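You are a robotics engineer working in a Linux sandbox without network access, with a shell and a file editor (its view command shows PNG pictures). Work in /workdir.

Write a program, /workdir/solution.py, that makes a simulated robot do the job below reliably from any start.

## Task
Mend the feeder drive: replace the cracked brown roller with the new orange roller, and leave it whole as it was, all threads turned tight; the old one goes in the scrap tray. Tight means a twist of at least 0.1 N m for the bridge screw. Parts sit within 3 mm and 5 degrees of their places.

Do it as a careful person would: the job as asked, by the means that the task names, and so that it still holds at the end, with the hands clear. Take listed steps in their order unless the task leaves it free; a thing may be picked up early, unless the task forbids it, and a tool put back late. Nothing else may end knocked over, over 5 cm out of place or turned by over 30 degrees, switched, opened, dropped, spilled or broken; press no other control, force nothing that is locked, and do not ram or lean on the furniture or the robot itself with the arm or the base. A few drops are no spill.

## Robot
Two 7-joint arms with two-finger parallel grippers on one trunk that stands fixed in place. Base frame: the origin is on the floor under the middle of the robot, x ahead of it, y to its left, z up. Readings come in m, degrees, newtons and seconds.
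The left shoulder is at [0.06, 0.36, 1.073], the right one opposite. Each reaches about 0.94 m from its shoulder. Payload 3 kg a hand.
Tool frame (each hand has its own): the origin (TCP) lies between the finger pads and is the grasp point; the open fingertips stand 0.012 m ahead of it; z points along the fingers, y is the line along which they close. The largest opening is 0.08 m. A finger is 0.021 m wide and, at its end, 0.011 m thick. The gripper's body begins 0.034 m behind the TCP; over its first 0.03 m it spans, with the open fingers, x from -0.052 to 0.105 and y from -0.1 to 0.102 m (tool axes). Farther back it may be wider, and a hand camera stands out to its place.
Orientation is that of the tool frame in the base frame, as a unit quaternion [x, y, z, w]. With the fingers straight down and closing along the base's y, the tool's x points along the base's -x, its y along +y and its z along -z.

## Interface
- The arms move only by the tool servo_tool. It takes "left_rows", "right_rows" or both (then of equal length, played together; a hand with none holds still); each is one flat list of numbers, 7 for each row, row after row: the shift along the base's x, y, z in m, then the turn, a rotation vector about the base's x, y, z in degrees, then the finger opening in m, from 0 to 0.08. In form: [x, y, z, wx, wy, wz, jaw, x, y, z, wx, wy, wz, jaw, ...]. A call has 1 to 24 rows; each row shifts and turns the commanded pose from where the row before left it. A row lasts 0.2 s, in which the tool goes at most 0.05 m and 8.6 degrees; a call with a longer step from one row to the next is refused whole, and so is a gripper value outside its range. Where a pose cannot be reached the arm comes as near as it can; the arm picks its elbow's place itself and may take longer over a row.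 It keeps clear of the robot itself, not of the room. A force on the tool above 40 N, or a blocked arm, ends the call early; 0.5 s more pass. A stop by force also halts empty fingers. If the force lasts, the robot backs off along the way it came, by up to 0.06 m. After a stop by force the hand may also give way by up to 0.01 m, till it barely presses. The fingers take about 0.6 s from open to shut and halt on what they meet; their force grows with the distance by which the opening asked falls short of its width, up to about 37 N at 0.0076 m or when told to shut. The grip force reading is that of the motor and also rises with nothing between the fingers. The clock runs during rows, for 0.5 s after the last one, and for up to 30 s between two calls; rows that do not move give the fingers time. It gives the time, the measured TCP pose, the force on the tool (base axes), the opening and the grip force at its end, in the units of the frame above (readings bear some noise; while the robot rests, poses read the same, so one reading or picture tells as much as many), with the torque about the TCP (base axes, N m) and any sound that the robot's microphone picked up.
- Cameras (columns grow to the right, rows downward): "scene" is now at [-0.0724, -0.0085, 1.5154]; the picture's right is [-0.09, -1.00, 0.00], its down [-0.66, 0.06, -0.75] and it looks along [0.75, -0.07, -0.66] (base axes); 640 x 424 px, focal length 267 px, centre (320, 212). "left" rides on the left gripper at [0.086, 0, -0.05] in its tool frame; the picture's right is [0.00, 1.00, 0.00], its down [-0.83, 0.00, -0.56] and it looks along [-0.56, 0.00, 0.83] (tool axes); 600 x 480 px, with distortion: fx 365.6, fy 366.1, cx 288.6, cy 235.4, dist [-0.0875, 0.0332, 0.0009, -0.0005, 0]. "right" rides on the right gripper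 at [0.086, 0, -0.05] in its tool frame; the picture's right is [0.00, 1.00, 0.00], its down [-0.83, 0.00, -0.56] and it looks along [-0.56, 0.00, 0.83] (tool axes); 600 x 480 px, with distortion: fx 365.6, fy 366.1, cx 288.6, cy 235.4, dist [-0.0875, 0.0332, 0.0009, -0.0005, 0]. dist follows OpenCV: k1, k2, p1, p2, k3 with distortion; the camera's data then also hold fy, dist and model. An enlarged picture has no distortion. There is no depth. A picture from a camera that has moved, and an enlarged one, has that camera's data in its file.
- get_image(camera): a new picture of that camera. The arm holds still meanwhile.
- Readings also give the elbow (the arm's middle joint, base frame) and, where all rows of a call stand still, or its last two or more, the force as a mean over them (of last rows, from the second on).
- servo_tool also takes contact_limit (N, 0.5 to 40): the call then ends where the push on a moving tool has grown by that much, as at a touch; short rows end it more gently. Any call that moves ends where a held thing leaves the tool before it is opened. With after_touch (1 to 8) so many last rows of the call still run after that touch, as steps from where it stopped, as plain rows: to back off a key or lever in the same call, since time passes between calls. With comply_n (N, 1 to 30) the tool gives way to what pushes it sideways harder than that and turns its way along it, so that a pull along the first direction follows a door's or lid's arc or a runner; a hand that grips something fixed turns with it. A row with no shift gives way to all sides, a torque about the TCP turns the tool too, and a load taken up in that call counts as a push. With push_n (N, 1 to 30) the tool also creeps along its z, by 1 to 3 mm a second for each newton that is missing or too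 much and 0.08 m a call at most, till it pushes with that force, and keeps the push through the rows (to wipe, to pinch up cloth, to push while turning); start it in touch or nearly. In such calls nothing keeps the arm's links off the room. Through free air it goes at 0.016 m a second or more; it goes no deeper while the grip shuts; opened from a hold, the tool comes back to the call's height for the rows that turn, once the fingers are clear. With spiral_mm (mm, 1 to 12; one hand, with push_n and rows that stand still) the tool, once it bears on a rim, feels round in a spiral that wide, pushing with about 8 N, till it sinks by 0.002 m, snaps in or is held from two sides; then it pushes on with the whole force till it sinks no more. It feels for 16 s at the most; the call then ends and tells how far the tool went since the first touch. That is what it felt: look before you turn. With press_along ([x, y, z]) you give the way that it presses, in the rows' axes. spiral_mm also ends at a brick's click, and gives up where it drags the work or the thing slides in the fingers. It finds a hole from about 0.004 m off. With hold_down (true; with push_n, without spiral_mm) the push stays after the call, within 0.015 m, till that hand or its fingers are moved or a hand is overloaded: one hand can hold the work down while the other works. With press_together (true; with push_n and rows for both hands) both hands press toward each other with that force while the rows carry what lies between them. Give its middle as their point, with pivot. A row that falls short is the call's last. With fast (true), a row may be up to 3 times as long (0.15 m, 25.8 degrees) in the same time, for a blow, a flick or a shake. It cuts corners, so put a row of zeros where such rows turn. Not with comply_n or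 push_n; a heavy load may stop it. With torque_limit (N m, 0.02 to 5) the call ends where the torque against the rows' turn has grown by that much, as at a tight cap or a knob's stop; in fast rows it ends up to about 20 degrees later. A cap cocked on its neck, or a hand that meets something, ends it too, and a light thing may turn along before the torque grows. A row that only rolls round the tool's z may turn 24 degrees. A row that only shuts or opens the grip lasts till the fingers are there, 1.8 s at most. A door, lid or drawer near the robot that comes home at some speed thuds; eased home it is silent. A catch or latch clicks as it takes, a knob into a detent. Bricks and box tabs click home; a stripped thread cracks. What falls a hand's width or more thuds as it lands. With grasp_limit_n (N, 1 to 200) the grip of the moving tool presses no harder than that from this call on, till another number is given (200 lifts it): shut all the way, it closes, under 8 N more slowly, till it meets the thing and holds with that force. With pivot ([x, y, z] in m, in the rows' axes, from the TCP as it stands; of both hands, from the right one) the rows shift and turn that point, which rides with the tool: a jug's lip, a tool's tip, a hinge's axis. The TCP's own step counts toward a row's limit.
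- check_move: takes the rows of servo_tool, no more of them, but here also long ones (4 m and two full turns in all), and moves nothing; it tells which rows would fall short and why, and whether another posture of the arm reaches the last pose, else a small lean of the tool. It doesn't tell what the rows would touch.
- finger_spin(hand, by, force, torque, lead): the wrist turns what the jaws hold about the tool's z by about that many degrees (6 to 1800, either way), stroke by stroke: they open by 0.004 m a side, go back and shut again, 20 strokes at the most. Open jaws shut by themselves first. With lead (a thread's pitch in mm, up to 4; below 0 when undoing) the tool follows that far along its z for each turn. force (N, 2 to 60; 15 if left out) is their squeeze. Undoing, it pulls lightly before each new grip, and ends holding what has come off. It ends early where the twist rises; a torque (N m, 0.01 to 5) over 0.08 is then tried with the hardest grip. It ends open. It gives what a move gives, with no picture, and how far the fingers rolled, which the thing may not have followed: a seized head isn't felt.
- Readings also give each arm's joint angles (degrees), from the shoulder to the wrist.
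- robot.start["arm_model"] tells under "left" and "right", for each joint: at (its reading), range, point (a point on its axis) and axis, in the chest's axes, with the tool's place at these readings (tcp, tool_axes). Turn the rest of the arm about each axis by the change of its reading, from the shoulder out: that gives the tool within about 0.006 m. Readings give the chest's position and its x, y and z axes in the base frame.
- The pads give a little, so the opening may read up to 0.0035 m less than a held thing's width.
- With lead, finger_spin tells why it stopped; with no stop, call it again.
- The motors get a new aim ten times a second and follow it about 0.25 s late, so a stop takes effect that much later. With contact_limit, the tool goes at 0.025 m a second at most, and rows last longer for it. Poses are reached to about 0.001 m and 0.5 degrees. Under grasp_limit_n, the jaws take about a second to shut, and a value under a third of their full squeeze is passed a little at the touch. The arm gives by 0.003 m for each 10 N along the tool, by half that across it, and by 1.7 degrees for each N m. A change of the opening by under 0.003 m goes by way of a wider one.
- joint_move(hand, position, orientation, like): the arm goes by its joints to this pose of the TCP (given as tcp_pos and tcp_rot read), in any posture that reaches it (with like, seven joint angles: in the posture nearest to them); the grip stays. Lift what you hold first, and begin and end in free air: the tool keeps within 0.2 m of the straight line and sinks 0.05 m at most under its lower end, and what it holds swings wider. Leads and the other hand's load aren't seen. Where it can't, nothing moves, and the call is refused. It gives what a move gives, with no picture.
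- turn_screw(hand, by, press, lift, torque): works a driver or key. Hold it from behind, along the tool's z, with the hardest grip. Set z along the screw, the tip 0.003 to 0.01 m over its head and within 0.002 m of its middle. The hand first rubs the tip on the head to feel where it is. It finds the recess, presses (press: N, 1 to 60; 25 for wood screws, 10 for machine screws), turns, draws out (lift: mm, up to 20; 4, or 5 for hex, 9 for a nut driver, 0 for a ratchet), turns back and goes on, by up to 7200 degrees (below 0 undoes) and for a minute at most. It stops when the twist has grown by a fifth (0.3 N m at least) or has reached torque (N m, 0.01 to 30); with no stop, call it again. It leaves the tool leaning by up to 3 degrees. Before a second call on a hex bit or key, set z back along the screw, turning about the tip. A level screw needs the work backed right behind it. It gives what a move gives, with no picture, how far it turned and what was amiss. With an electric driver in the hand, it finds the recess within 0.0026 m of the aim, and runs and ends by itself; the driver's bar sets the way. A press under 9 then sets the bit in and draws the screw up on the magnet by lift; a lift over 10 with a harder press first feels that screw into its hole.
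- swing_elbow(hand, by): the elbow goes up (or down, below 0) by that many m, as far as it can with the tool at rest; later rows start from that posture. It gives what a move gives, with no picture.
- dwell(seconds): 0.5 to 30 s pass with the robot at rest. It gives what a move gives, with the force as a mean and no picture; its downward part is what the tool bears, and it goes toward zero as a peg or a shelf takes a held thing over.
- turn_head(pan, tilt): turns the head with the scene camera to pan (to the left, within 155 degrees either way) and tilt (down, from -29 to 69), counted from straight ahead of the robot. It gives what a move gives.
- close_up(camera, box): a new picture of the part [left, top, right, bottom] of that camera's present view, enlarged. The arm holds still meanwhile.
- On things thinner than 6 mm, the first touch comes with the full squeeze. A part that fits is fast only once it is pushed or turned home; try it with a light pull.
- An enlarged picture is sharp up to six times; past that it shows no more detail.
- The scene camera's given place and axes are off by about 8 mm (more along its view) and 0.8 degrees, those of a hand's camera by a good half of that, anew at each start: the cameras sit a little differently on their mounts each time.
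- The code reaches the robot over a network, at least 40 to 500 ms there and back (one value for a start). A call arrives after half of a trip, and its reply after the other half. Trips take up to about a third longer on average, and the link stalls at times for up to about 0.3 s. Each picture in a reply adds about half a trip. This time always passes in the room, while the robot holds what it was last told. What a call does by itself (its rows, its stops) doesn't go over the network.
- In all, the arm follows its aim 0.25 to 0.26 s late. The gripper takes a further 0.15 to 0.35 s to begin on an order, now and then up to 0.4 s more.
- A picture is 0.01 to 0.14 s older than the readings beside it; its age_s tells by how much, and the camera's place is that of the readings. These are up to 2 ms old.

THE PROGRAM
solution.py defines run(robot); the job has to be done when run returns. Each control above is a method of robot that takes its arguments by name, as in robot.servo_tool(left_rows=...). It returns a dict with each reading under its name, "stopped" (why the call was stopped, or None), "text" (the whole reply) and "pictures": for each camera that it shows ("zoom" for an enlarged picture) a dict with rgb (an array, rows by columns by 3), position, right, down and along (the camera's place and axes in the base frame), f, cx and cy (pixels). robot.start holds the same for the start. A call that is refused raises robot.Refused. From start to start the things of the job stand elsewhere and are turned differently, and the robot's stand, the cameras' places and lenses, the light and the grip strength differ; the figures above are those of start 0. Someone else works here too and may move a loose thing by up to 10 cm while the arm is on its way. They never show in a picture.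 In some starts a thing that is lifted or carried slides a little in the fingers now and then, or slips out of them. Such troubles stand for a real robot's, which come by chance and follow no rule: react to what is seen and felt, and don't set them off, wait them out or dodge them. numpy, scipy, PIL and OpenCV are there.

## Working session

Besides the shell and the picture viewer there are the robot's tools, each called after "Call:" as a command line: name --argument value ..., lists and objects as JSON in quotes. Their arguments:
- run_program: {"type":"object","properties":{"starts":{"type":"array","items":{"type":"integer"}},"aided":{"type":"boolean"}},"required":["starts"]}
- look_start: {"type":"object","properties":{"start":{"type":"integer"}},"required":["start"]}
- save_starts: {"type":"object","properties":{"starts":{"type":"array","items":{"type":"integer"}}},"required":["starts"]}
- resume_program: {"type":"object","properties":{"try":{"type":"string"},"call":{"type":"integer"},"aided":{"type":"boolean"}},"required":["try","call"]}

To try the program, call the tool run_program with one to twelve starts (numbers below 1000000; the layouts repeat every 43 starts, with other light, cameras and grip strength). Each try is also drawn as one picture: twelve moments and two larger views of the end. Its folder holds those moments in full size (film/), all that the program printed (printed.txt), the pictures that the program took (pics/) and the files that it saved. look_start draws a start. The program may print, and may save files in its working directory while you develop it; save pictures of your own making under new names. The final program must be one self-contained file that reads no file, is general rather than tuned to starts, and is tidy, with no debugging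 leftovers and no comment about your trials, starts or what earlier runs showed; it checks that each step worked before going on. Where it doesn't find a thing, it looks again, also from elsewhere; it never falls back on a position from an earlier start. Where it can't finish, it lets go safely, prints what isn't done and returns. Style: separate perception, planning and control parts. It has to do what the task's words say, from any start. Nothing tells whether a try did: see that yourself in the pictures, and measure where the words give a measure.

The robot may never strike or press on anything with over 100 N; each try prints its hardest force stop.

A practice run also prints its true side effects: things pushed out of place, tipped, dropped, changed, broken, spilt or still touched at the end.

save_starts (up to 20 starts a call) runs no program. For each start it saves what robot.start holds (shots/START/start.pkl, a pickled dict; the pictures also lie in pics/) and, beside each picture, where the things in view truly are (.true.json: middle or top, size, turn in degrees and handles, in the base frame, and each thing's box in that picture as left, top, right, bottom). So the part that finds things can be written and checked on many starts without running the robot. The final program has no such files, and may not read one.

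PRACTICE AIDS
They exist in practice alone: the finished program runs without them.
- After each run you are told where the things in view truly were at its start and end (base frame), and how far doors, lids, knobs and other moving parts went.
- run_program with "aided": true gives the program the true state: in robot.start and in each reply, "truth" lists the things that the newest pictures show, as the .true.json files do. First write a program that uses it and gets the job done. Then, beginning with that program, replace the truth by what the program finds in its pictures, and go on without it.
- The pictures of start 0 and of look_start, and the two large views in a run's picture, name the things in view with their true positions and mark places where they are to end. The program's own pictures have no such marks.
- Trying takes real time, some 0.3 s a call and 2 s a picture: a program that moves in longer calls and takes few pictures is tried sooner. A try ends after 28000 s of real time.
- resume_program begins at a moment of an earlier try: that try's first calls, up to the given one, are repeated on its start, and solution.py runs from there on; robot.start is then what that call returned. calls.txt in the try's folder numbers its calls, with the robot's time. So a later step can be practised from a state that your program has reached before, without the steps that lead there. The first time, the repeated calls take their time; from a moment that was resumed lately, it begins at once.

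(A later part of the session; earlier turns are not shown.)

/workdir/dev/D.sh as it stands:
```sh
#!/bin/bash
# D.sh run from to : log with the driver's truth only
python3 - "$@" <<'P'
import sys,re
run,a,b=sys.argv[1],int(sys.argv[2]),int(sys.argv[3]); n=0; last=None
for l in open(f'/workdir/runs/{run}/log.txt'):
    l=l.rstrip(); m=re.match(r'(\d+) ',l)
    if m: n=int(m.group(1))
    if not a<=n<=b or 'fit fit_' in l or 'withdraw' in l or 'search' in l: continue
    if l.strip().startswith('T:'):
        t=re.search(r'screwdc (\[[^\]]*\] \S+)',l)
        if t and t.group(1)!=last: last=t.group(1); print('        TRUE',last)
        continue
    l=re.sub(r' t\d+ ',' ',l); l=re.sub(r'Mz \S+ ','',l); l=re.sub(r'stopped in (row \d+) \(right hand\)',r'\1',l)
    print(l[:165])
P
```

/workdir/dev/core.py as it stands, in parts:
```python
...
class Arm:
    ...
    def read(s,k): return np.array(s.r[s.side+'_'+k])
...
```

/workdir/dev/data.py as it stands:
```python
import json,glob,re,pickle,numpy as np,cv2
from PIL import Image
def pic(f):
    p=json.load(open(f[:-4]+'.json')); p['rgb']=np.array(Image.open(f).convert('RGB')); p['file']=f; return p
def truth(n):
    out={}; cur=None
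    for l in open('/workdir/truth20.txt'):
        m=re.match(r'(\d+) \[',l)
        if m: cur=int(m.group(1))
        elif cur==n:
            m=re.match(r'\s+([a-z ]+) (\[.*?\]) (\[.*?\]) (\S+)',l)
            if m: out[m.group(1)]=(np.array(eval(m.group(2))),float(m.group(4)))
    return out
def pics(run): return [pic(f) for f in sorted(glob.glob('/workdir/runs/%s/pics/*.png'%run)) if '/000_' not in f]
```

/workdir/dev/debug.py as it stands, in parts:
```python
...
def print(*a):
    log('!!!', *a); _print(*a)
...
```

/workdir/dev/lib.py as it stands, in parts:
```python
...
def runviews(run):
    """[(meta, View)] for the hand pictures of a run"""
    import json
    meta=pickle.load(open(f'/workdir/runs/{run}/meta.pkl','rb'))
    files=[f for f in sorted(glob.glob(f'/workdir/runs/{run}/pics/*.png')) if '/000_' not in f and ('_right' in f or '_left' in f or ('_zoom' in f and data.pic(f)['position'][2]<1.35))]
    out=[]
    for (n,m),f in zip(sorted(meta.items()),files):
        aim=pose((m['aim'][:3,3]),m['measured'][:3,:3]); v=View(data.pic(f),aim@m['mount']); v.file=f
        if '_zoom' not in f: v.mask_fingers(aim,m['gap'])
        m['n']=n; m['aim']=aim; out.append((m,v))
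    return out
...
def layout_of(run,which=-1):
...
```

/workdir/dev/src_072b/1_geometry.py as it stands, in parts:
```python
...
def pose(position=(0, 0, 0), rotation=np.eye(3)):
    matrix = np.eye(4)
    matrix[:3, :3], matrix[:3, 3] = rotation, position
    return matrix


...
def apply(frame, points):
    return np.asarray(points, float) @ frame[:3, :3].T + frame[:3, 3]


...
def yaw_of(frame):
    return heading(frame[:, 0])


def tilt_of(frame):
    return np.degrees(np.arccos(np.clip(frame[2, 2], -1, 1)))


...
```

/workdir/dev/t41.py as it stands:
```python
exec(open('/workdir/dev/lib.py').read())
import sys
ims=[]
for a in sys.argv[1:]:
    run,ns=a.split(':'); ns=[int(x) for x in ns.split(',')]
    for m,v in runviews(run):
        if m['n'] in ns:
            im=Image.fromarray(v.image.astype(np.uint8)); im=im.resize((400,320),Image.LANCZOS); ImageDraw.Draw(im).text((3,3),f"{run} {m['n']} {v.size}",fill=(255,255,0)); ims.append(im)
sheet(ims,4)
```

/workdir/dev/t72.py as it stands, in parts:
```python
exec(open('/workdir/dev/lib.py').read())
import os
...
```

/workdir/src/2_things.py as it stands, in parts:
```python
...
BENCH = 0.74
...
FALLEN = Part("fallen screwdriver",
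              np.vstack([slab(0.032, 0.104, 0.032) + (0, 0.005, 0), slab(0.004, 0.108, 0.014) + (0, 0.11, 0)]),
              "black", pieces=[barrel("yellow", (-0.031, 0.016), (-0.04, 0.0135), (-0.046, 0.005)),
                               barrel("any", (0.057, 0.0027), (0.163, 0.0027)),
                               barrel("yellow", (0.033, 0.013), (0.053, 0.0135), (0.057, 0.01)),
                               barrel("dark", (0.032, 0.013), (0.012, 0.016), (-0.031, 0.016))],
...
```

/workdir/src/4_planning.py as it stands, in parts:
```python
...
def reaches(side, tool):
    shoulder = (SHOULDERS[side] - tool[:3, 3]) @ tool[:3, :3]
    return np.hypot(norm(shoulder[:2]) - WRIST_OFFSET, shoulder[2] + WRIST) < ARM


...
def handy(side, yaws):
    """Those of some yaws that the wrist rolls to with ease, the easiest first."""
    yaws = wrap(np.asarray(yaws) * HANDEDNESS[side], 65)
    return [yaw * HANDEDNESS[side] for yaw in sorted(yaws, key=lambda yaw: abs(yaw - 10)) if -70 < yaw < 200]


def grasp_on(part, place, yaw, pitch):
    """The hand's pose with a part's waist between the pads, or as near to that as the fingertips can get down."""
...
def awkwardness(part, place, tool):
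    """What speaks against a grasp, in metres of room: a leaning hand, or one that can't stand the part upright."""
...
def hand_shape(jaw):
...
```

```bash
cd /workdir; dev/D.sh 074_start21 85 126 | grep -v "sight_driver\|holder"; echo; echo ==== 29; dev/D.sh 074_start29 21 60;  echo ...; dev/D.sh 074_start29 108 194 | grep -v "sight_driver\|holder \["
```

```text
85 r find.close_in.travel [783.  -60.2 925.8] y87/0.1 F [0.2, 0.6, 0.1] g 0.0497 j10,58,24
86 get_image right grab.find.close_in
        TRUE [788, -40, 769] -88.0/110;
      locate fallen screwdriver (array([785.7,  14.9, 763.4]), 'y178/17 q0.47')
87 r find.close_in.travel [781.  -91.3 948. ] y88/8.1 F [-0.7, 0.6, 0.6] g 0.0497 j11,55,21
88 get_image right grab.find.close_in
89 r pick_up.grab.travel [784.2 -62.  814.6] y90/0.2 F [-0.8, 0.2, 0.1] g 0.0497 j10,67,24
90 r pick_up.grab.feel [784.4 -62.8 804. ] y90/0.3 F [-0.4, 0.6, 1.3] g 0.0497 j10,68,24 row 5: touch
!!! Trying to tighten the screws: something is in the way of the fallen screwdriver
        TRUE [788, -40, 769] -88.0/109
96 r find.close_in.travel [784.1 -91.7 937.1] y90/7.8 F [-0.4, -0.9, -0.1] g 0.0496 j11,56,22
97 get_image right grab.find.close_in
        TRUE [788, -40, 769] -88.0/109;
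      locate fallen screwdriver (array([786.3,  18.3, 759.9]), 'y179/11 q0.66')
98 r find.close_in.travel [785.5 -91.3 932.2] y89/7.3 F [0.2, -0.1, -0.5] g 0.0496 j0,53,30
99 get_image right grab.find.close_in
100 r pick_up.grab.travel [784.1 -89.9 834.3] y89/7.6 F [0.0, -0.6, -0.1] g 0.0496 j11,64,21
101 r pick_up.grab.feel [784.2 -91.4 820.5] y89/7.5 F [0.4, -0.1, 0.5] g 0.0496 j11,65,20 row 5: touch
!!! Trying to tighten the screws: something is in the way of the fallen screwdriver
        TRUE [788, -40, 769] -88.0/108
107 r find.close_in.travel [784.3 -92.1 933.3] y89/16.2 F [-0.3, 0.6, 1.0] g 0.0497 j-4,51,32
108 get_image right grab.find.close_in
        TRUE [788, -40, 769] -88.0/108;
109 r pick_up.grab.travel [785.9 -58.7 811.4] y90/0.2 F [0.5, -0.2, -0.6] g 0.0497 j11,67,22
110 r pick_up.grab.feel [785.2 -60.4 789.8] y90/0.2 F [0.1, -0.1, -0.1] g 0.0495 j11,70,21 row 8: touch
!!! Trying to tighten the screws: something is in the way of the fallen screwdriver
        TRUE [786, -39, 770] -84.0/83
116 r find.close_in.travel [784.2 -90.  931.2] y90/15.9 F [-0.6, -0.1, -0.1] g 0.0494 j-3,51,31
117 get_image right grab.find.close_in
        TRUE [786, -39, 770] -84.0/83;
      locate fallen screwdriver (array([779.8,  28.2, 748.3]), 'y-178/15 q0.73')
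118 r find.close_in.travel [786.8 -83.  917.7] y92/24.1 F [0.0, 0.0, 0.3] g 0.0494 j-6,54,34
119 get_image right grab.find.close_in
120 r pick_up.grab.travel [783.5 -52.  805.9] y91/8.1 F [-0.1, -0.3, -0.7] g 0.0494 j8,66,23
121 r pick_up.grab.feel [783.  -51.6 789.1] y91/8.0 F [0.2, -0.4, 0.3] g 0.0493 j9,68,23 row 7: touch
!!! Trying to tighten the screws: something is in the way of the fallen screwdriver
===== 121 take the hands away
125 r leave.travel [ 448.3 -446.8  996.1] y-0/0.1 F [0.3, -1.4, -0.9] g 0.0496 j-20,-20,8
126 r leave.travel [ 448.  -449.6 1079.4] y-0/0.2 F [-0.4, 0.0, -0.7] g 0.0496 j-22,-27,8
!!! Not done: tighten the screws; put the screwdriver back

==== 29
21 r ready_driver.measure_tip.feel [ 809.1 -379.8  918.1] y15/0.2 F [0.9, 1.2, 0.7] g 0.029 j-3,46,2 row 18: touch
22 r ready_driver.measure_tip.move [ 809.4 -380.   933.5] y15/0.3 F [0.7, 0.5, 2.9] g 0.0193 j-3,45,2
23 r measure_tip.move.grip [ 809.4 -380.   933.5] y15/0.3 F [0.6, 0.2, 3.2] g 0.0193 j-3,45,2
!!! dropped screwdriver 23
!!! Trying to tighten the screws: the screwdriver slipped (emulated)
27 r take_driver.sight_driver.travel [ 782.  -300.   985.6] y15/0.2 F [-0.4, -0.3, 0.5] g 0.0606 j2,36,3
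28 get_image right ready_driver.take_driver.sight_driver
        TRUE [900, -362, 753] -166.0/79
      holder [ 782.5 -301. ] [[779.1, -302.6]] [1.49]
29 r find.leads.travel [ 780.6 -379.8  932.7] y0/0.3 F [0.5, 0.1, -0.1] g 0.0799 j-1,39,-1
30 get_image right grab.find.leads
      locate fallen screwdriver (array([ 955.2, -348.2,  756.7]), 'y100/0 q0.44')
      locate fallen screwdriver (array([ 955.1, -348.1,  756.7]), 'y100/0 q0.44')
31 r find.close_in.travel [ 887.3 -359.2  932.5] y159/26.2 F [0.0, 0.0, 0.4] g 0.0501 j-20,53,28
32 r find.close_in.travel [ 911.2 -356.2  905.9] y190/32.2 F [0.4, 0.1, -0.1] g 0.0501 j-22,61,32
33 get_image right grab.find.close_in
      locate fallen screwdriver None
34 r find.close_in.travel [ 912.1 -354.5  908.2] y10/32.2 F [0.8, -0.9, 0.1] g 0.0501 j-0,55,1
35 r find.close_in.travel [ 912.1 -354.6  908.3] y10/32.2 F [0.1, -0.3, -0.1] g 0.0501 j-0,55,1
36 get_image right grab.find.close_in
37 r pick_up.grab.travel [ 915.7 -354.2  907.1] y190/32.1 F [-0.7, -0.6, 0.5] g 0.0501 j-21,62,33
38 r pick_up.grab.travel [ 916.6 -354.3  791.3] y190/32.1 F [0.2, -0.1, -0.6] g 0.0501 j-18,75,29
39 r pick_up.grab.feel [ 917.3 -353.7  756.6] y190/31.8 F [-0.4, 0.3, 0.6] g 0.0501 j-16,81,29 row 9: touch
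40 r pick_up.grab.grip [ 917.4 -354.2  755.6] y190/31.9 F [-0.7, -0.9, 2.5] g 0.024 j-16,81,29
41 r pick_up.grab.feel [ 916.3 -355.3  769.3] y190/31.9 F [-0.6, -0.5, -1.4] g 0.024 j-17,78,29
42 r retrieve_driver.lay_down.travel [ 707.5 -447.3  780.4] y190/32.1 F [-0.3, 0.6, -1.2] g 0.024 j-28,46,11
43 r retrieve_driver.lay_down.feel [ 706.8 -448.3  756.3] y190/32.1 F [-0.1, 0.3, 0.2] g 0.024 j-24,49,7 row 8: touch
44 r retrieve_driver.lay_down.grip [ 706.8 -448.2  756.3] y190/32.1 F [0.8, -0.4, -0.6] g 0.04 j-24,49,7
45 r retrieve_driver.lay_down.move [ 707.4 -446.6  793.7] y190/32.0 F [0.3, 0.3, -0.5] g 0.04 j-30,44,14
46 r find.close_in.travel [ 724.9 -444.1  906.5] y61/2.3 F [-0.2, 0.2, 0.2] g 0.0498 j-23,34,19
47 r find.close_in.travel [ 731.8 -441.9  905. ] y10/15.8 F [-0.6, -0.1, 0.6] g 0.0498 j-12,42,8
48 get_image right grab.find.close_in
        TRUE [691, -455, 753] -166.0/79
      locate fallen screwdriver (array([ 747.2, -439.8,  756.7]), 'y100/0 q0.23')
49 r pick_up.grab.travel [ 730.7 -442.3  790.2] y10/8.2 F [0.6, -1.1, 0.4] g 0.0498 j-12,48,7
50 r pick_up.grab.feel [ 730.4 -444.8  757.3] y10/8.2 F [0.0, -0.2, 0.4] g 0.0498 j-12,52,7
51 r pick_up.grab.grip [ 729.3 -444.5  757.4] y10/8.1 F [-0.1, -0.7, 0.0] g 0.0283 j-12,52,7
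52 r pick_up.grab.feel [ 729.  -444.3  768.8] y10/8.2 F [-0.8, -1.1, -1.4] g 0.0283 j-12,50,7
53 r sight_driver.retrieve_driver.travel [ 780.2 -303.8 1001.1] y-46/0.3 F [-0.5, -0.2, -1.1] g 0.0283 j5,35,-1
54 r sight_driver.retrieve_driver.travel [ 780.9 -304.4 1059.1] y-46/0.3 F [-0.1, 0.1, -0.7] g 0.0283 j5,34,-1
55 r sight_driver.retrieve_driver.move [ 779.3 -304.   977.3] y-46/77.4 F [-0.5, 0.0, -0.6] g 0.0283 j71,68,-75
56 r retrieve_driver.holster_driver.move [ 779.3 -304.3  977. ] y-46/77.4 F [0.3, -0.4, -0.6] g 0.0284 j71,68,-75
57 r retrieve_driver.holster_driver.feel [ 780.8 -303.5  946.1] y-46/77.3 F [-0.2, 0.7, 1.2] g 0.0284 j71,72,-74 row 10: touch
58 r retrieve_driver.holster_driver.feel [ 779.6 -305.1  975.1] y-46/77.3 F [-0.1, -0.4, -0.6] g 0.0283 j72,70,-76
59 r retrieve_driver.holster_driver.move [ 780.7 -302.3  975.1] y-45/77.6 F [-1.3, -0.4, -0.4] g 0.0283 j72,71,-76
60 r retrieve_driver.holster_driver.feel [ 779.8 -302.5  945.1] y-45/77.6 F [0.2, -1.3, 0.2] g 0.0283 j71,74,-75 row 10: touch
...
108 r retrieve_driver.holster_driver.feel [ 779.1 -309.2  952.8] y-46/77.8 F [0.4, 0.0, 0.9] g 0.0283 j73,80,-78 row 7: touch
109 r retrieve_driver.holster_driver.feel [ 777.9 -309.2  968. ] y-46/77.8 F [0.5, -0.5, -0.7] g 0.0283 j74,78,-78
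110 r retrieve_driver.holster_driver.move [ 780.1 -300.5  969.7] y-46/77.8 F [-0.4, 0.5, -0.4] g 0.0283 j74,78,-78
111 r retrieve_driver.holster_driver.feel [ 779.1 -302.2  946. ] y-46/78.0 F [-0.7, -0.6, -0.2] g 0.0283 j74,81,-77 row 8: touch
112 r retrieve_driver.holster_driver.feel [ 779.  -302.1  967.8] y-46/78.1 F [-0.3, -0.1, -1.1] g 0.0283 j74,78,-78
113 r retrieve_driver.holster_driver.move [ 783.8 -296.9  966.8] y-45/77.7 F [-0.9, 0.6, -1.3] g 0.0283 j74,78,-78
114 r retrieve_driver.holster_driver.feel [ 784.8 -298.1  951.3] y-45/77.7 F [0.9, 0.5, -0.2] g 0.0283 j73,80,-77 row 7: touch
115 r retrieve_driver.holster_driver.feel [ 784.3 -297.3  969. ] y-45/77.7 F [-0.2, -0.1, -1.3] g 0.0283 j74,78,-78
!!! Trying to tighten the screws: the screwdriver doesn't go into its holder
        TRUE [754, -429, 753] 138.0/79
126 r find.close_in.travel [ 780.  -456.2  907.4] y-45/15.9 F [-0.4, 0.2, 0.5] g 0.0501 j4,56,-26
127 get_image right grab.find.close_in
      locate fallen screwdriver (array([ 796.7, -466.6,  756.7]), 'y44/0 q0.39')
128 r pick_up.grab.travel [ 784.2 -454.2  792.3] y-46/16.0 F [-0.1, 0.2, -0.2] g 0.0501 j3,65,-22
129 r pick_up.grab.feel [ 786.5 -454.1  756.3] y-46/16.1 F [0.1, -0.8, -0.4] g 0.0501 j2,70,-21
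130 r pick_up.grab.grip [ 786.6 -454.1  756.5] y-46/16.0 F [0.1, -0.3, 0.2] g 0.028 j2,70,-21
131 r pick_up.grab.feel [ 784.  -454.6  769.3] y-46/16.0 F [0.1, -0.2, -0.3] g 0.028 j2,68,-21
135 r retrieve_driver.holster_driver.move [ 779.1 -303.3  976.7] y-45/70.1 F [0.0, -0.1, -0.5] g 0.028 j73,71,-76
136 r retrieve_driver.holster_driver.feel [ 780.2 -302.   945.8] y-45/70.1 F [-0.3, 0.3, 0.8] g 0.028 j72,74,-74 row 10: touch
137 r retrieve_driver.holster_driver.feel [ 778.5 -303.8  978.5] y-45/69.8 F [-1.0, -0.9, -1.1] g 0.028 j73,70,-76
138 r retrieve_driver.holster_driver.move [ 780.1 -301.1  977.7] y-45/70.2 F [0.0, 0.4, -0.9] g 0.028 j73,71,-76
139 r retrieve_driver.holster_driver.feel [ 780.7 -301.5  907.9] y-45/70.2 F [-0.7, -0.4, -1.9] g 0.028 j71,79,-72
140 r retrieve_driver.holster_driver.grip [ 780.9 -301.5  907.9] y-46/70.2 F [-0.1, 0.0, 0.4] g 0.0601 j71,78,-72
141 r retrieve_driver.holster_driver.move [ 740.5 -260.3  929.5] y-46/70.4 F [1.9, 0.0, -0.3] g 0.0601 j80,75,-74
        TRUE [779, -301, 846] -132.0/84
146 r ready_driver.take_driver.move [ 785.9 -295.2  967.9] y15/0.2 F [-0.2, -0.1, 0.7] g 0.0601 j23,40,-24
147 r ready_driver.take_driver.feel [ 782.5 -294.8  922.9] y15/0.2 F [-0.3, 0.3, 0.2] g 0.0601 j23,43,-23
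148 r ready_driver.take_driver.grip [ 782.5 -294.9  923.1] y15/0.2 F [0.1, 0.0, -0.1] g 0.0329 j23,43,-23
149 r ready_driver.take_driver.feel [ 784.  -294.8 1033.1] y15/0.2 F [0.1, -0.1, -0.7] g 0.0329 j22,37,-24
150 r ready_driver.measure_tip.travel [ 791.7 -356.2  972.1] y15/0.1 F [0.0, -0.2, -0.4] g 0.0388 j17,41,-23
151 r measure_tip.travel.grip [ 791.6 -356.3  972.3] y15/0.1 F [-0.4, -0.1, -0.6] g 0.0001 j17,41,-23
!!! dropped screwdriver 151
!!! Trying to tighten the screws: the screwdriver slipped (emulated)
        TRUE [816, -256, 748] -94.0/157
157 r find.leads.travel [ 759.7 -352.9  935.6] y-0/0.3 F [0.5, 0.7, 0.2] g 0.0799 j21,38,-26
158 get_image right grab.find.leads
      locate fallen screwdriver (array([ 818.2, -200.8,  756.7]), 'y175/0 q0.65')
      locate fallen screwdriver (array([ 818.2, -200.8,  756.7]), 'y175/0 q0.67')
159 r find.close_in.travel [ 816.7 -183.4  908.8] y85/0.2 F [-0.3, -1.2, -1.0] g 0.0501 j18,54,-8
160 get_image right grab.find.close_in
161 r pick_up.grab.travel [ 822.5 -177.5  802.7] y86/8.0 F [-0.3, 0.0, 0.1] g 0.0501 j14,63,-3
162 r pick_up.grab.feel [ 824.1 -177.9  773.2] y86/7.7 F [0.3, -0.1, -0.4] g 0.0501 j13,67,-2 row 9: touch
!!! Trying to tighten the screws: something is in the way of the fallen screwdriver
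168 r find.close_in.travel [ 820.5 -181.5  906.5] y86/16.3 F [-1.0, 1.0, 0.3] g 0.0501 j8,52,3
169 get_image right grab.find.close_in
170 r pick_up.grab.travel [ 822.4 -181.   811.4] y86/15.7 F [0.1, -0.1, -0.2] g 0.0501 j9,61,2
171 r pick_up.grab.feel [ 822.8 -179.6  788.7] y86/15.7 F [1.0, 0.1, 0.3] g 0.0501 j9,63,2 row 8: touch
!!! Trying to tighten the screws: something is in the way of the fallen screwdriver
177 r find.close_in.travel [ 819.9 -180.3  907.3] y85/7.5 F [0.2, -0.3, -1.9] g 0.0499 j11,54,0
178 get_image right grab.find.close_in
179 r pick_up.grab.travel [ 818.  -176.8  804.2] y86/8.0 F [0.4, -0.3, -0.3] g 0.0499 j12,62,-1
180 r pick_up.grab.feel [ 819.7 -179.5  775. ] y86/8.0 F [0.0, -0.3, 0.0] g 0.0499 j12,66,-0 row 9: touch
!!! Trying to tighten the screws: something is in the way of the fallen screwdriver
186 r find.close_in.travel [ 819.3 -195.9  907.4] y86/0.3 F [0.1, 0.6, -0.5] g 0.0501 j13,54,-2
187 get_image right grab.find.close_in
188 r pick_up.grab.travel [ 819.7 -200.8  811.5] y86/15.9 F [-0.2, 0.1, -0.1] g 0.0501 j6,60,5
189 r pick_up.grab.feel [ 819.4 -201.1  788.6] y86/15.8 F [0.1, 0.3, -0.1] g 0.0501 j6,62,5 row 8: touch
!!! Trying to tighten the screws: something is in the way of the fallen screwdriver
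===== 189 take the hands away
193 r leave.travel [ 452.8 -450.6 1078.3] y-0/0.4 F [0.3, -0.2, 0.8] g 0.0501 j-0,-26,-12
194 r leave.travel [ 452.3 -449.6 1079.8] y0/0.4 F [-0.5, -0.7, -0.3] g 0.0501 j-0,-26,-12
!!! Not done: tighten the screws; put the screwdriver back
```

```bash
cd /workdir; python3 dev/t41.py 074_start26:22,27 074_start33:47,49 074_start21:73,75,84 074_start29:158,160,162,170,172
```

```text
(no output)
```

View /workdir/m.png

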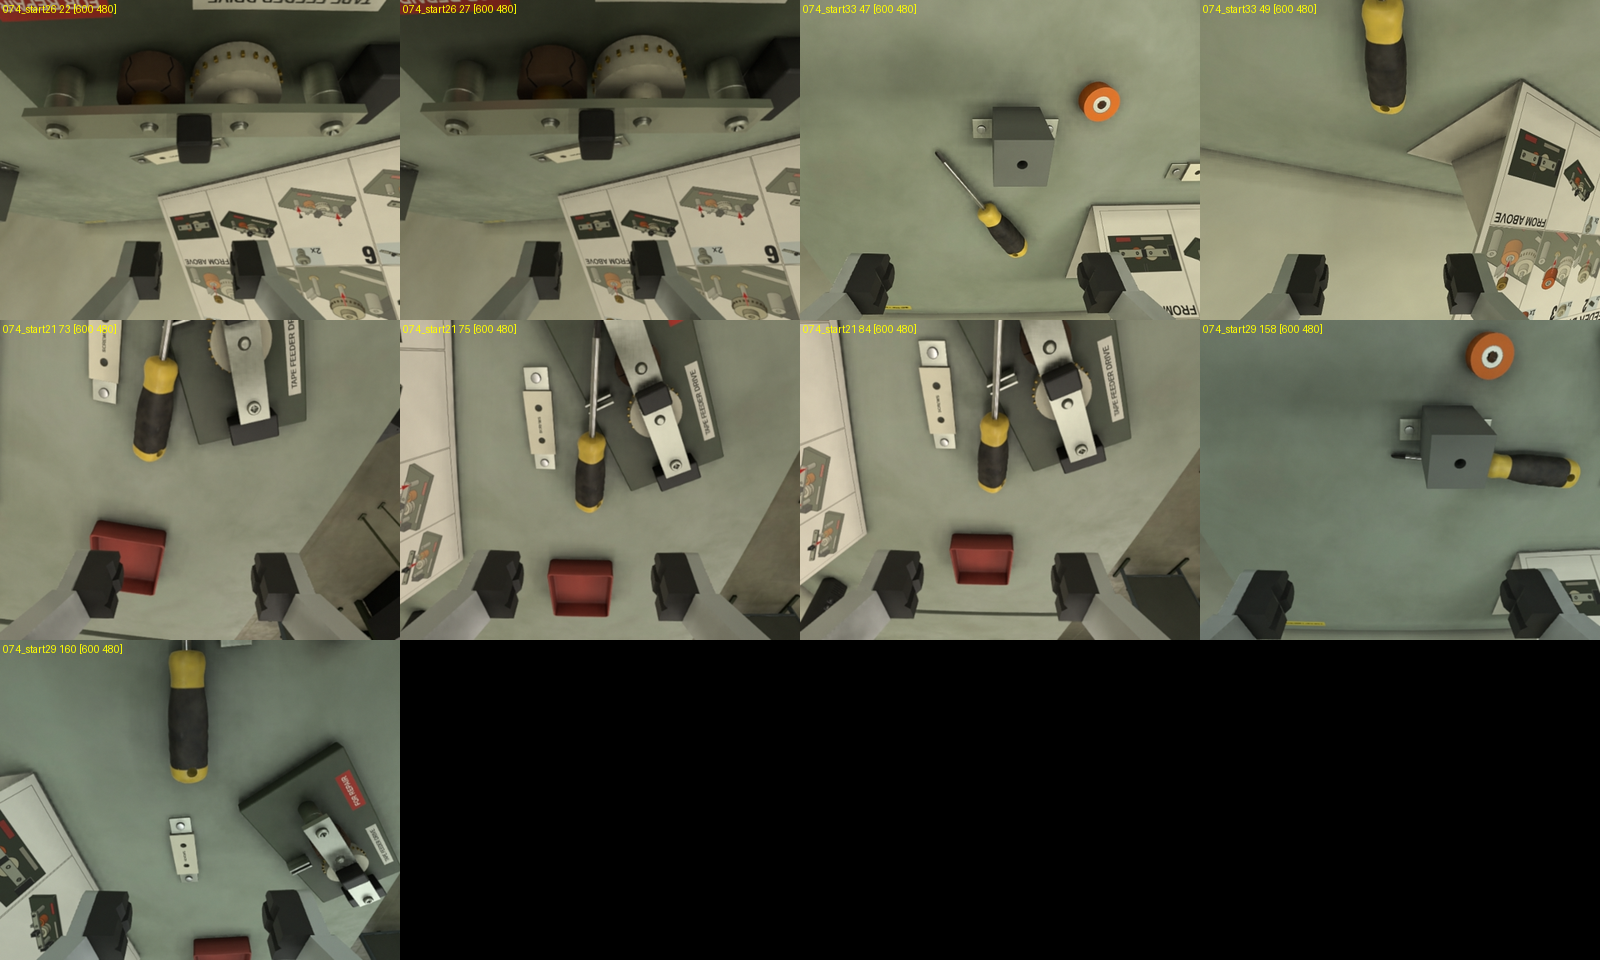

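```bash
cd /workdir; for s in 29 30 32; do echo "== $s"; grep -v "T: " runs/074_start$s/log.txt | grep "holster_driver\|!!!\|grab.grip\|locate\|holder \[" | python3 -c "
import sys,re
out='';k=0
for l in sys.stdin:
    m=re.match(r'(\d+) r (\S+) t\d+ \[ *(\S+) +(\S+) +(\S+) *\] y(\S+) F \[(.*)\] Mz \S+ g (\S+) j\S+(.*)',l)
    if m and m.group(2).endswith('holster_driver.move'): k=0; continue
    if m and m.group(2).endswith('feel'):
        k+=1
        if k==1: out+=' (%.0f,%.0f:%.0f)'%tuple(map(float,m.group(3,4,5)))
        continue
    out+='\n'+(l.strip()[:110] if not m else ' '.join(m.group(1,2,3,4,5,6,8)))
print(out)"; done; grep -c "screwdriver slipped out" runs/0[5-7]*/printed.txt | grep -v ":0"; grep -l "tighten the screws" runs/0[5-7]*/log.txt | wc -l
```

```text
== 29

!!! dropped screwdriver 23
!!! Trying to tighten the screws: the screwdriver slipped (emulated)
holder [ 782.5 -301. ] [[779.1, -302.6]] [1.49]
locate fallen screwdriver (array([ 955.2, -348.2,  756.7]), 'y100/0 q0.44')
locate fallen screwdriver (array([ 955.1, -348.1,  756.7]), 'y100/0 q0.44')
locate fallen screwdriver None
40 pick_up.grab.grip 917.4 -354.2 755.6 190/31.9 0.024
locate fallen screwdriver (array([ 747.2, -439.8,  756.7]), 'y100/0 q0.23')
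51 pick_up.grab.grip 729.3 -444.5 757.4 10/8.1 0.0283 (781,-304:946) (780,-302:945) (778,-300:947) (777,-305:952) (782,-299:946) (782,-305:946) (778,-297:952) (775,-303:951) (784,-303:946) (780,-308:952) (777,-300:953) (782,-299:953) (775,-306:952) (784,-306:946) (778,-296:953) (773,-301:951) (787,-303:952) (779,-309:953) (779,-302:946) (785,-298:951)
!!! Trying to tighten the screws: the screwdriver doesn't go into its holder
holder [ 779.1 -302.6] [[778.6, -301.4]] [1.47]
locate fallen screwdriver (array([ 796.7, -466.6,  756.7]), 'y44/0 q0.39')
130 pick_up.grab.grip 786.6 -454.1 756.5 -46/16.0 0.028 (780,-302:946) (781,-302:908)
140 retrieve_driver.holster_driver.grip 780.9 -301.5 907.9 -46/70.2 0.0601
!!! dropped screwdriver 151
!!! Trying to tighten the screws: the screwdriver slipped (emulated)
holder [ 783.9 -294.7] [[779.5, -302.7], [786.0, -273.3]] [1.52 0.65]
locate fallen screwdriver (array([ 818.2, -200.8,  756.7]), 'y175/0 q0.65')
locate fallen screwdriver (array([ 818.2, -200.8,  756.7]), 'y175/0 q0.67')
!!! Trying to tighten the screws: something is in the way of the fallen screwdriver
holder [ 779.5 -302.7] [[771.4, -329.4], [777.8, -301.9]] [0.18 1.53]
!!! Trying to tighten the screws: something is in the way of the fallen screwdriver
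holder [ 777.8 -301.9] [[772.0, -330.0], [779.8, -301.3]] [0.14 1.52]
!!! Trying to tighten the screws: something is in the way of the fallen screwdriver
holder [ 779.8 -301.3] [[770.7, -329.7], [777.0, -301.0], [783.5, -272.2]] [0.17 1.48 0.6 ]
!!! Trying to tighten the screws: something is in the way of the fallen screwdriver
!!! Not done: tighten the screws; put the screwdriver back
== 30

!!! dropped screwdriver 26
!!! Trying to tighten the screws: the screwdriver slipped (emulated)
holder [ 783.1 -401.9] [[777.3, -401.5]] [1.47]
locate fallen screwdriver (array([ 934.7, -495.2,  756.7]), 'y84/0 q0.45')
locate fallen screwdriver (array([ 934.7, -495.2,  756.7]), 'y84/0 q0.45')
locate fallen screwdriver (array([ 935.9, -495. ,  756.7]), 'y85/0 q0.33')
39 pick_up.grab.grip 893.6 -490.6 756.3 175/24.0 0.0235
locate fallen screwdriver (array([ 761.7, -589.2,  775. ]), 'y20/23 q0.47')
locate fallen screwdriver (array([ 766. , -592.1,  750.1]), 'y24/7 q0.52')
55 pick_up.grab.grip 766.4 -594.3 753.2 -66/7.7 0.0291
locate fallen screwdriver (array([ 748.1, -556.3,  756.7]), 'y24/0 q0.43')
65 pick_up.grab.grip 748.4 -560.2 757.9 -66/24.0 0.0294 (778,-403:930)
72 retrieve_driver.holster_driver.grip 778.1 -401.1 928.7 -53/61.9 0.06
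!!! dropped screwdriver 85
!!! Trying to tighten the screws: the screwdriver slipped (emulated)
holder [ 770.  -409.9] [[768.6, -431.8], [777.9, -402.3]] [0.26 1.54]
locate fallen screwdriver (array([ 606.3, -567.8,  756.7]), 'y160/0 q0.30')
locate fallen screwdriver (array([ 598.1, -575.2,  756.7]), 'y-22/0 q0.58')
101 pick_up.grab.grip 597. -579.8 759.8 68/23.9 0.033 (780,-403:971) (779,-403:972) (779,-405:973) (781,-398:973) (777,-403:971) (776,-398:972) (778,-406:972) (782,-403:971) (773,-404:972) (781,-397:971) (781,-407:972) (776,-405:972) (783,-400:971) (775,-397:972) (780,-410:972) (785,-406:972) (772,-402:971) (779,-396:971) (779,-403:971) (772,-407:972)
!!! Trying to tighten the screws: the screwdriver doesn't go into its holder
holder [ 777.9 -402.3] [[770.6, -429.9], [777.7, -401.7]] [0.23 1.48]
locate fallen screwdriver (array([ 699.7, -514.5,  756.7]), 'y7/0 q0.55')
182 pick_up.grab.grip 701.2 -517.8 756.7 97/24.0 0.0327 (778,-401:926)
189 retrieve_driver.holster_driver.grip 778.1 -401.2 925.8 127/62.2 0.0602
!!! dropped screwdriver 205
!!! Trying to tighten the screws: the screwdriver slipped (emulated)
holder [ 774.6 -395.8] [[778.3, -403.4]] [1.53]
locate fallen screwdriver (array([ 720.9, -430.9,  756.7]), 'y-163/0 q0.33')
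217 pick_up.grab.grip 755.4 -535.8 757.2 108/8.0 0.0048
locate fallen screwdriver None
232 pick_up.grab.grip 787.3 -554.1 756. -42/8.2 0.0048
locate fallen screwdriver (array([ 707.5, -485.7,  756.7]), 'y-133/0 q0.56')
242 pick_up.grab.grip 787. -560.1 757.7 -43/8.1 0.0048
locate fallen screwdriver (array([ 699. , -481.1,  826.7]), 'y47/0 q0.00')
locate fallen screwdriver (array([ 703.3, -480.9,  756.7]), 'y-134/0 q0.59')
locate fallen screwdriver (array([ 703. , -487.3,  756.7]), 'y-134/0 q0.35')
locate fallen screwdriver (array([ 699.6, -484. ,  756.7]), 'y-134/0 q0.44')
258 pick_up.grab.grip 777.5 -558.2 757.5 -44/7.8 0.0047 (779,-400:858) (780,-402:858) (781,-405:864) (782,-400:864) (776,-402:858) (776,-398:824)
280 retrieve_driver.holster_driver.grip 775.7 -398.6 824.6 127/71.5 0.0594
holder [ 780.9 -394. ] [[777.1, -401.3]] [1.32] (778,-402:923)
334 return_driver.holster_driver.grip 777.7 -401.4 923.2 15/3.9 0.0595
!!! The feeder drive is mended.
== 32

!!! dropped screwdriver 39
!!! Trying to tighten the screws: the screwdriver slipped (emulated)
!!! Trying to tighten the screws: the right hand was stopped on its way
holder [ 782.4 -402.3] [[778.8, -401.8]] [1.4]
locate fallen screwdriver (array([ 579.7, -349.9,  826.7]), 'y112/0 q0.27')
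locate fallen screwdriver None
locate fallen screwdriver (array([ 546.3, -329.2,  761.5]), 'y-71/45 q0.22')
locate fallen screwdriver (array([ 554.5, -326.6,  744.6]), 'y-69/5 q0.78')
62 pick_up.grab.grip 588.1 -314.1 755.9 22/15.8 0.0237
72 pick_up.grab.grip 608.5 -472. 756.1 51/24.1 0.0292 (777,-400:927)
79 retrieve_driver.holster_driver.grip 777. -399.5 927.3 126/62.4 0.0603
!!! dropped screwdriver 95
!!! Trying to tighten the screws: the screwdriver slipped (emulated)
holder [ 784.9 -397.3] [[778.5, -401.2]] [1.34]
locate fallen screwdriver None
locate fallen screwdriver None
locate fallen screwdriver (array([ 802.6, -261. ,  756.7]), 'y132/0 q0.35')
locate fallen screwdriver (array([ 801.9, -259.8,  756.7]), 'y133/0 q0.45')
!!! Trying to tighten the screws: something is in the way of the fallen screwdriver
holder [ 778.5 -401.2] [[779.6, -401.0]] [1.43]
locate fallen screwdriver None
locate fallen screwdriver (array([ 801.6, -262.6,  756.7]), 'y133/0 q0.52')
123 pick_up.grab.grip 785.8 -275. 763.7 43/16.1 0.0275 (782,-399:951) (782,-402:950) (779,-400:950) (778,-404:936) (784,-400:951) (782,-404:944) (780,-395:950) (776,-402:951) (786,-402:950) (779,-406:943) (776,-398:950) (784,-400:950) (774,-404:949) (783,-406:905)
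169 retrieve_driver.holster_driver.grip 783.3 -404.6 903.8 -53/67.2 0.0598
!!! dropped screwdriver 187
!!! Trying to tighten the screws: the screwdriver slipped (emulated)
holder [ 770.4 -410. ] [[769.7, -430.7], [778.4, -401.0]] [0.21 1.41]
locate fallen screwdriver (array([790.6, -67.7, 756.7]), 'y171/0 q0.52')
locate fallen screwdriver (array([790.7, -67.5, 756.7]), 'y171/0 q0.52')
199 pick_up.grab.grip 793.6 -48.1 757.1 79/15.8 0.0328
210 pick_up.grab.grip 614.9 -376.3 755.3 109/23.8 0.0332 (781,-403:973) (780,-402:972) (778,-400:973) (777,-403:973) (783,-400:974) (781,-405:972) (780,-395:974) (776,-399:974) (782,-402:973) (779,-405:973) (776,-397:974) (782,-395:974) (773,-403:973) (782,-404:974) (777,-394:974) (772,-397:973) (786,-402:973) (780,-408:972) (780,-401:974) (784,-398:973)
!!! Trying to tighten the screws: the screwdriver doesn't go into its holder
holder [ 778.4 -401. ] [[778.5, -402.7]] [1.37]
locate fallen screwdriver (array([ 704.5, -544. ,  756.7]), 'y36/0 q0.48')
289 pick_up.grab.grip 707.2 -546.7 756.8 -54/24.0 0.0332 (781,-403:974) (780,-403:974) (777,-402:929)
302 retrieve_driver.holster_driver.grip 777.2 -401.6 928.7 -53/62.6 0.0601
holder [ 774.9 -394.1] [[772.6, -373.0], [779.2, -400.5]] [0.13 1.3 ] (780,-400:935)
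340 return_driver.holster_driver.grip 779.3 -401.4 924.2 15/17.9 0.0602
holder [ 732.7 -428.2] [] []
locate fallen screwdriver None
locate fallen screwdriver None
locate fallen screwdriver None
locate fallen screwdriver None
locate fallen screwdriver None
locate fallen screwdriver None
locate fallen screwdriver None
locate fallen screwdriver None
locate fallen screwdriver None
locate fallen screwdriver None
locate fallen screwdriver None
locate fallen screwdriver None
!!! TIME CAP
runs/072_start28/printed.txt:1
runs/073_start29/printed.txt:1
runs/073_start30/printed.txt:1
runs/073_start32/printed.txt:1
41
```

```bash
cd /workdir; dev/D.sh 074_start32 39 135 | grep -v "holster_driver" | cut -c1-140; cat > /tmp/t.py <<'EOF'
exec(open('/workdir/dev/lib.py').read())
for run,n in (('074_start29',169),('074_start33',58),('074_start21',97)):
    meta=pickle.load(open(f'/workdir/runs/{run}/meta.pkl','rb')); L=layout_of(run,sorted(meta).index(n))
    place=L.places[FALLEN]; print(run, apply(place,FALLEN.waist), yaw_of(place), tilt_of(place))
    for yaw in handy('right',yaw_of(place)+np.array([90,270])):
        for slide in FALLEN.slides:
            tools=[grasp_on(FALLEN,place@pose((0,slide,0)),yaw,p) for p in range(-32,33,8)]
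            room=L.room(hand_shape(.05),tools,[FALLEN],BENCH,.002)
            print(round(yaw),slide,' '.join('%4.0f%s/%3.0f'%(r*1e3,' ' if reaches('right',t) else 'x',awkwardness(FALLEN,place,t)*1e3) for r,t in zip(room,tools)))
EOF
python3 /tmp/t.py
```

```text
39 r measure_tip.travel.grip [ 689.9 -282.1 1020.5] y53/1.2 F [0.0, 0.2, 0.5] g 0.0 j-1,17,8
!!! dropped screwdriver 39
!!! Trying to tighten the screws: the screwdriver slipped (emulated)
43 r take_driver.sight_driver.travel [ 690.6 -283.8  982.3] y53/1.2 F [0.7, -0.2, 1.6] g 0.0189 j-1,20,8 row 5: the force on the tool passed
!!! Trying to tighten the screws: the right hand was stopped on its way
47 r take_driver.sight_driver.travel [ 782.3 -402.3  983.4] y15/0.4 F [-0.7, -0.4, 0.1] g 0.0599 j-3,36,-1
48 get_image right ready_driver.take_driver.sight_driver
        TRUE [598, -313, 758] 18.0/100
      holder [ 782.4 -402.3] [[778.8, -401.8]] [1.4]
49 r find.leads.travel [ 661.5 -284.2  935.2] y-0/0.3 F [-0.8, -0.2, 0.8] g 0.0801 j8,19,-1
50 get_image right grab.find.leads
51 r find.leads.travel [ 688.8 -313.7  933.9] y90/0.6 F [0.5, 0.0, 0.3] g 0.0801 j-6,23,11
52 get_image right grab.find.leads
      locate fallen screwdriver (array([ 579.7, -349.9,  826.7]), 'y112/0 q0.27')
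      locate fallen screwdriver None
53 r find.close_in.travel [ 583.  -347.   976.3] y22/23.8 F [-0.9, 0.1, -0.1] g 0.0498 j3,15,1
54 get_image right grab.find.close_in
      locate fallen screwdriver (array([ 546.3, -329.2,  761.5]), 'y-71/45 q0.22')
55 r find.close_in.travel [ 544.  -335.   913.3] y19/23.8 F [0.2, 0.4, 1.0] g 0.0498 j6,2,3
56 get_image right grab.find.close_in
      locate fallen screwdriver (array([ 554.5, -326.6,  744.6]), 'y-69/5 q0.78')
57 r find.close_in.travel [ 571.8 -319.1  897.7] y22/16.5 F [-0.3, -0.4, 0.7] g 0.0498 j8,7,-2
58 get_image right grab.find.close_in
59 r pick_up.grab.travel [ 586.2 -312.7  785. ] y22/15.8 F [-0.3, -0.6, -0.1] g 0.0498 j-0,28,8
60 r pick_up.grab.feel [ 590.1 -314.5  753.8] y22/15.8 F [-2.2, -0.5, 1.6] g 0.0498 j-2,33,10 row 9: touch
61 r pick_up.grab.move [ 588.  -314.1  755.9] y22/15.8 F [0.3, -1.1, -1.1] g 0.0498 j-2,33,10
62 r pick_up.grab.grip [ 588.1 -314.1  755.9] y22/15.8 F [-0.7, -0.1, 0.6] g 0.0237 j-2,33,10
63 r pick_up.grab.feel [ 588.1 -312.5  768.1] y22/15.8 F [-0.1, -0.2, -0.1] g 0.0237 j-2,31,10
64 r retrieve_driver.lay_down.travel [ 637.4 -438.   788.7] y51/10.2 F [0.3, 0.0, -2.0] g 0.0237 j-17,32,9
65 r retrieve_driver.lay_down.feel [ 638.3 -436.9  757.9] y51/10.2 F [0.0, 0.7, -0.2] g 0.0237 j-17,37,9
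66 r retrieve_driver.lay_down.grip [ 638.3 -436.9  758. ] y52/10.2 F [0.2, 0.0, 0.6] g 0.0405 j-17,37,9
67 r retrieve_driver.lay_down.move [ 638.6 -438.4  798.3] y52/10.2 F [1.0, -0.1, -0.1] g 0.0405 j-18,31,9
68 r find.close_in.travel [ 612.2 -472.6  905.2] y51/24.1 F [0.3, -0.2, 0.5] g 0.0506 j-31,15,17
69 get_image right grab.find.close_in
        TRUE [647, -432, 752] 48.0/101
70 r pick_up.grab.travel [ 609.  -470.7  793.7] y51/24.1 F [-1.4, -0.3, 0.4] g 0.0506 j-30,30,18
71 r pick_up.grab.feel [ 608.7 -472.   756.4] y51/24.1 F [0.7, 0.3, 0.8] g 0.0506 j-32,36,19
72 r pick_up.grab.grip [ 608.5 -472.   756.1] y51/24.1 F [-0.3, -0.2, -0.1] g 0.0292 j-32,36,19
73 r pick_up.grab.feel [ 609.5 -471.9  769.5] y51/23.9 F [-0.1, -0.1, -0.9] g 0.0292 j-31,34,19
74 r sight_driver.retrieve_driver.travel [ 755.3 -411.1  891.8] y116/2.9 F [-0.3, -0.3, -0.6] g 0.0292 j-10,37,7
75 r sight_driver.retrieve_driver.travel [ 778.3 -399.2 1059.7] y127/0.3 F [-0.8, -0.4, -1.0] g 0.0292 j-8,33,7
76 r sight_driver.retrieve_driver.move [ 777.8 -400.5  998. ] y126/62.4 F [0.5, -0.6, -0.9] g 0.0292 j20,28,-18
81 r sight_driver.retrieve_driver.move [ 744.9 -357.  1013. ] y127/62.4 F [1.1, -0.5, 0.2] g 0.0603 j24,22,-17
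82 r sight_driver.retrieve_driver.move [ 778.1 -403.5 1058.8] y127/0.3 F [-0.7, -0.9, 0.5] g 0.0603 j-6,32,3
83 r take_driver.sight_driver.travel [ 777.7 -403.2  982.5] y15/0.5 F [-0.5, -1.0, 0.1] g 0.0603 j9,36,-16
84 get_image right ready_driver.take_driver.sight_driver
        TRUE [785, -397, 846] 38.0/89
85 r ready_driver.take_driver.move [ 785.1 -397.4  968. ] y15/0.2 F [-0.5, 0.2, -0.1] g 0.0603 j8,38,-15
86 r ready_driver.take_driver.feel [ 785.6 -396.1  922.1] y15/0.2 F [-0.8, -0.4, -0.2] g 0.0603 j8,41,-14
87 r ready_driver.take_driver.grip [ 785.5 -396.   922.1] y15/0.2 F [0.1, -0.5, 0.6] g 0.0333 j8,41,-14
88 r ready_driver.take_driver.feel [ 785.6 -396.5 1033.2] y15/0.2 F [0.3, 0.6, -0.4] g 0.0333 j8,36,-15
89 r ready_driver.measure_tip.travel [ 675.5 -350.5  950.1] y15/0.2 F [-0.1, 0.0, -1.4] g 0.0333 j14,20,-14
90 r ready_driver.measure_tip.feel [ 673.7 -350.5  918.9] y15/0.1 F [-0.2, 0.0, -0.8] g 0.0333 j14,22,-13 row 17: touch
91 r ready_driver.measure_tip.move [ 675.  -350.7  933.7] y15/0.2 F [-0.1, 0.2, -0.9] g 0.0333 j14,21,-14
92 close_up right tighten.ready_driver.measure_tip
        TRUE [675, -350, 857] 8.0/90
93 r ready_driver.measure_tip.move [ 674.9 -350.   947.6] y15/0.2 F [0.4, 0.5, -1.0] g 0.0333 j14,20,-14
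94 r tighten.sight_drive.travel [ 678.3 -291.7  993.5] y17/0.7 F [-0.1, 0.6, -0.5] g 0.0395 j17,17,-12
95 r sight_drive.travel.grip [ 678.3 -292.1  993.6] y17/0.7 F [0.5, -0.4, -0.3] g 0.0 j17,17,-12
!!! dropped screwdriver 95
!!! Trying to tighten the screws: the screwdriver slipped (emulated)
99 r take_driver.sight_driver.travel [ 784.5 -396.9  982.3] y15/0.2 F [-0.4, 0.2, 0.8] g 0.0603 j6,37,-12
100 get_image right ready_driver.take_driver.sight_driver
        TRUE [756, -296, 752] -141.0/101
      holder [ 784.9 -397.3] [[778.5, -401.2]] [1.34]
101 r find.leads.travel [ 649.9 -292.4  935.4] y0/0.1 F [0.2, 0.4, -0.6] g 0.08 j20,18,-14
102 get_image right grab.find.leads
      locate fallen screwdriver None
103 r find.close_in.travel [ 757.8 -258.3  941.5] y46/23.9 F [-0.8, 1.0, 0.6] g 0.0499 j17,52,-9
104 get_image right grab.find.close_in
      locate fallen screwdriver None
105 r find.close_in.travel [ 757.  -258.7  943.2] y46/7.9 F [-0.2, 0.0, 0.5] g 0.0499 j9,31,-2
106 get_image right grab.find.close_in
      locate fallen screwdriver (array([ 802.6, -261. ,  756.7]), 'y132/0 q0.35')
107 r find.close_in.travel [ 817.7 -245.4  907.4] y42/0.5 F [-0.4, -0.2, -0.2] g 0.0499 j11,51,-4
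108 get_image right grab.find.close_in
        TRUE [756, -296, 752] -141.0/101;
      locate fallen screwdriver (array([ 801.9, -259.8,  756.7]), 'y133/0 q0.45')
109 r pick_up.grab.travel [ 815.  -249.4  792.3] y43/7.9 F [0.0, 0.3, 0.1] g 0.0499 j9,56,-2
110 r pick_up.grab.feel [ 815.  -247.5  771.9] y43/7.9 F [0.2, -0.5, 0.2] g 0.0499 j9,59,-2 row 7: touch
!!! Trying to tighten the screws: something is in the way of the fallen screwdriver
114 r take_driver.sight_driver.travel [ 777.2 -400.5  981.6] y15/0.2 F [-1.0, 0.5, 0.0] g 0.0601 j4,36,-10
115 get_image right ready_driver.take_driver.sight_driver
        TRUE [756, -296, 752] -141.0/101
      holder [ 778.5 -401.2] [[779.6, -401.0]] [1.43]
116 r find.close_in.travel [ 788.6 -274.6  907.9] y43/15.7 F [-0.9, 0.5, -0.5] g 0.0501 j12,55,-6
117 get_image right grab.find.close_in
      locate fallen screwdriver None
118 r find.close_in.travel [ 816.5 -246.9  905.6] y43/15.6 F [-0.5, 0.1, -0.4] g 0.0501 j6,43,2
119 get_image right grab.find.close_in
        TRUE [756, -296, 752] -141.0/101;
      locate fallen screwdriver (array([ 801.6, -262.6,  756.7]), 'y133/0 q0.52')
120 r pick_up.grab.travel [ 787.7 -274.3  790.7] y43/16.1 F [-0.5, -0.6, 0.5] g 0.0501 j12,65,-7
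121 r pick_up.grab.feel [ 785.7 -275.4  763.3] y43/16.1 F [0.2, -0.3, 0.1] g 0.0501 j12,68,-6 row 9: touch
122 r pick_up.grab.move [ 785.7 -275.3  763.6] y43/16.1 F [-1.1, -0.1, 0.1] g 0.0501 j12,68,-6
123 r pick_up.grab.grip [ 785.8 -275.   763.7] y43/16.1 F [0.7, 0.3, -0.1] g 0.0275 j12,68,-6
124 r pick_up.grab.feel [ 787.7 -275.6  775.4] y43/16.1 F [0.8, -1.0, -0.9] g 0.0275 j12,67,-6
125 r sight_driver.retrieve_driver.travel [ 782.2 -400.5  891.7] y-53/0.3 F [0.0, -0.7, -0.8] g 0.0275 j12,44,-20
126 r sight_driver.retrieve_driver.travel [ 783.2 -401.6 1057.7] y-53/0.2 F [-1.0, 0.2, -0.8] g 0.0275 j12,36,-22
127 r sight_driver.retrieve_driver.move [ 782.6 -398.7  974.1] y-53/67.1 F [0.1, -0.2, -0.5] g 0.0275 j60,59,-70
074_start29 [ 0.8206 -0.1981  0.7512] 175.5432881319118 6.9360898910140305e-06
86 0  -35 / 50  -35 / 25  -30 / 21  -30 / 17  -30 / 13  -24x/  8  -21x/  4   23x/  1   19x/ 11
86 0.02  -35 / 30  -35 / 27  -35 / 23  -35 / 18  -35 / 14  -35 / 10  -30x/  6   18x/ 33   22x/ 66
86 -0.02  -35 /104  -24 / 60  -21 / 22  -21 / 18  -17x/ 14   -8x/ 10   -3x/  6   11x/  3    7x/  6
86 0.04  -38 / 32  -35 / 29  -35 / 24  -35 / 20  -35 / 16  -35 / 12  -35x/ 32   -1x/ 75    4x/120
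86 0.08  -52 / 61  -52 / 32  -52 / 28  -52 / 24  -47 / 20  -45 / 16  -41 / 88  -38 /151  -34x/230
86 0.11  -52 / 39  -52 / 35  -52 / 31  -52 / 27  -52 / 23  -52 / 19  -52 / 60  -52 /116  -52x/172
074_start33 [ 0.9399 -0.3086  0.7512] 121.57130452726761 6.2155659652833185e-06
32 0   14x/ 50   25x/ 25   28x/ 21   21x/ 17   20x/ 13    8x/  8    3x/  4   -9x/  1  -20x/ 11
32 0.02   12x/ 30   18x/ 27   18x/ 23   19x/ 18   23x/ 14   21x/ 10   13x/  6    3x/ 33   -9x/ 66
32 -0.02   19x/104   14x/ 60   13x/ 22    8x/ 18    8x/ 14   -2x/ 10  -12x/  6  -20x/  3  -30x/  6
32 0.04   -2 / 32    3x/ 29    3x/ 24    9x/ 20   14x/ 16   14x/ 12   19x/ 32   14x/ 75    5x/120
32 0.08  -37 / 61  -32 / 32  -27 / 28  -22x/ 24  -17x/ 20  -12x/ 16  -12x/ 88   -7x/151   -2x/230
32 0.11  -42 / 39  -42 / 35  -42 / 31  -42 / 27  -42x/ 23  -42x/ 19  -37x/ 60  -32x/116  -27x/172
074_start21 [0.7865 0.0155 0.7578] 179.6687699462877 12.839668363327304
90 0  -35 / 90  -35x/ 65  -17x/ 36  -12x/ 23   -7x/ 19   -7x/ 15   -7x/ 11   -7x/  7   -7x/  3
90 0.02  -37 / 35  -37 / 32  -35x/ 29  -14x/ 25  -12x/ 21  -12x/ 16  -12x/ 12  -12x/  8   -2x/ 17
90 -0.02  -35x/160  -25x/125   -7x/ 84   -1x/ 38   -1x/ 20   -1x/ 16   -1x/ 12   -1x/  8   -2x/  4
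90 0.04  -24 /272  -19 / 34  -17 / 31  -17x/ 27  -18x/ 23  -18x/ 18  -17x/ 14  -14x/ 10  -21x/ 53
90 0.08  -35 /137  -35 / 88  -35 / 35   -7 / 31   -7 / 27   -7x/ 22   -8x/ 18   -8x/ 14   -8x/118
90 0.11  -19 / 44  -19 / 41  -15 / 38  -15 / 34  -15 / 30  -15 / 25  -15x/ 21  -15x/ 30  -15x/ 87
```

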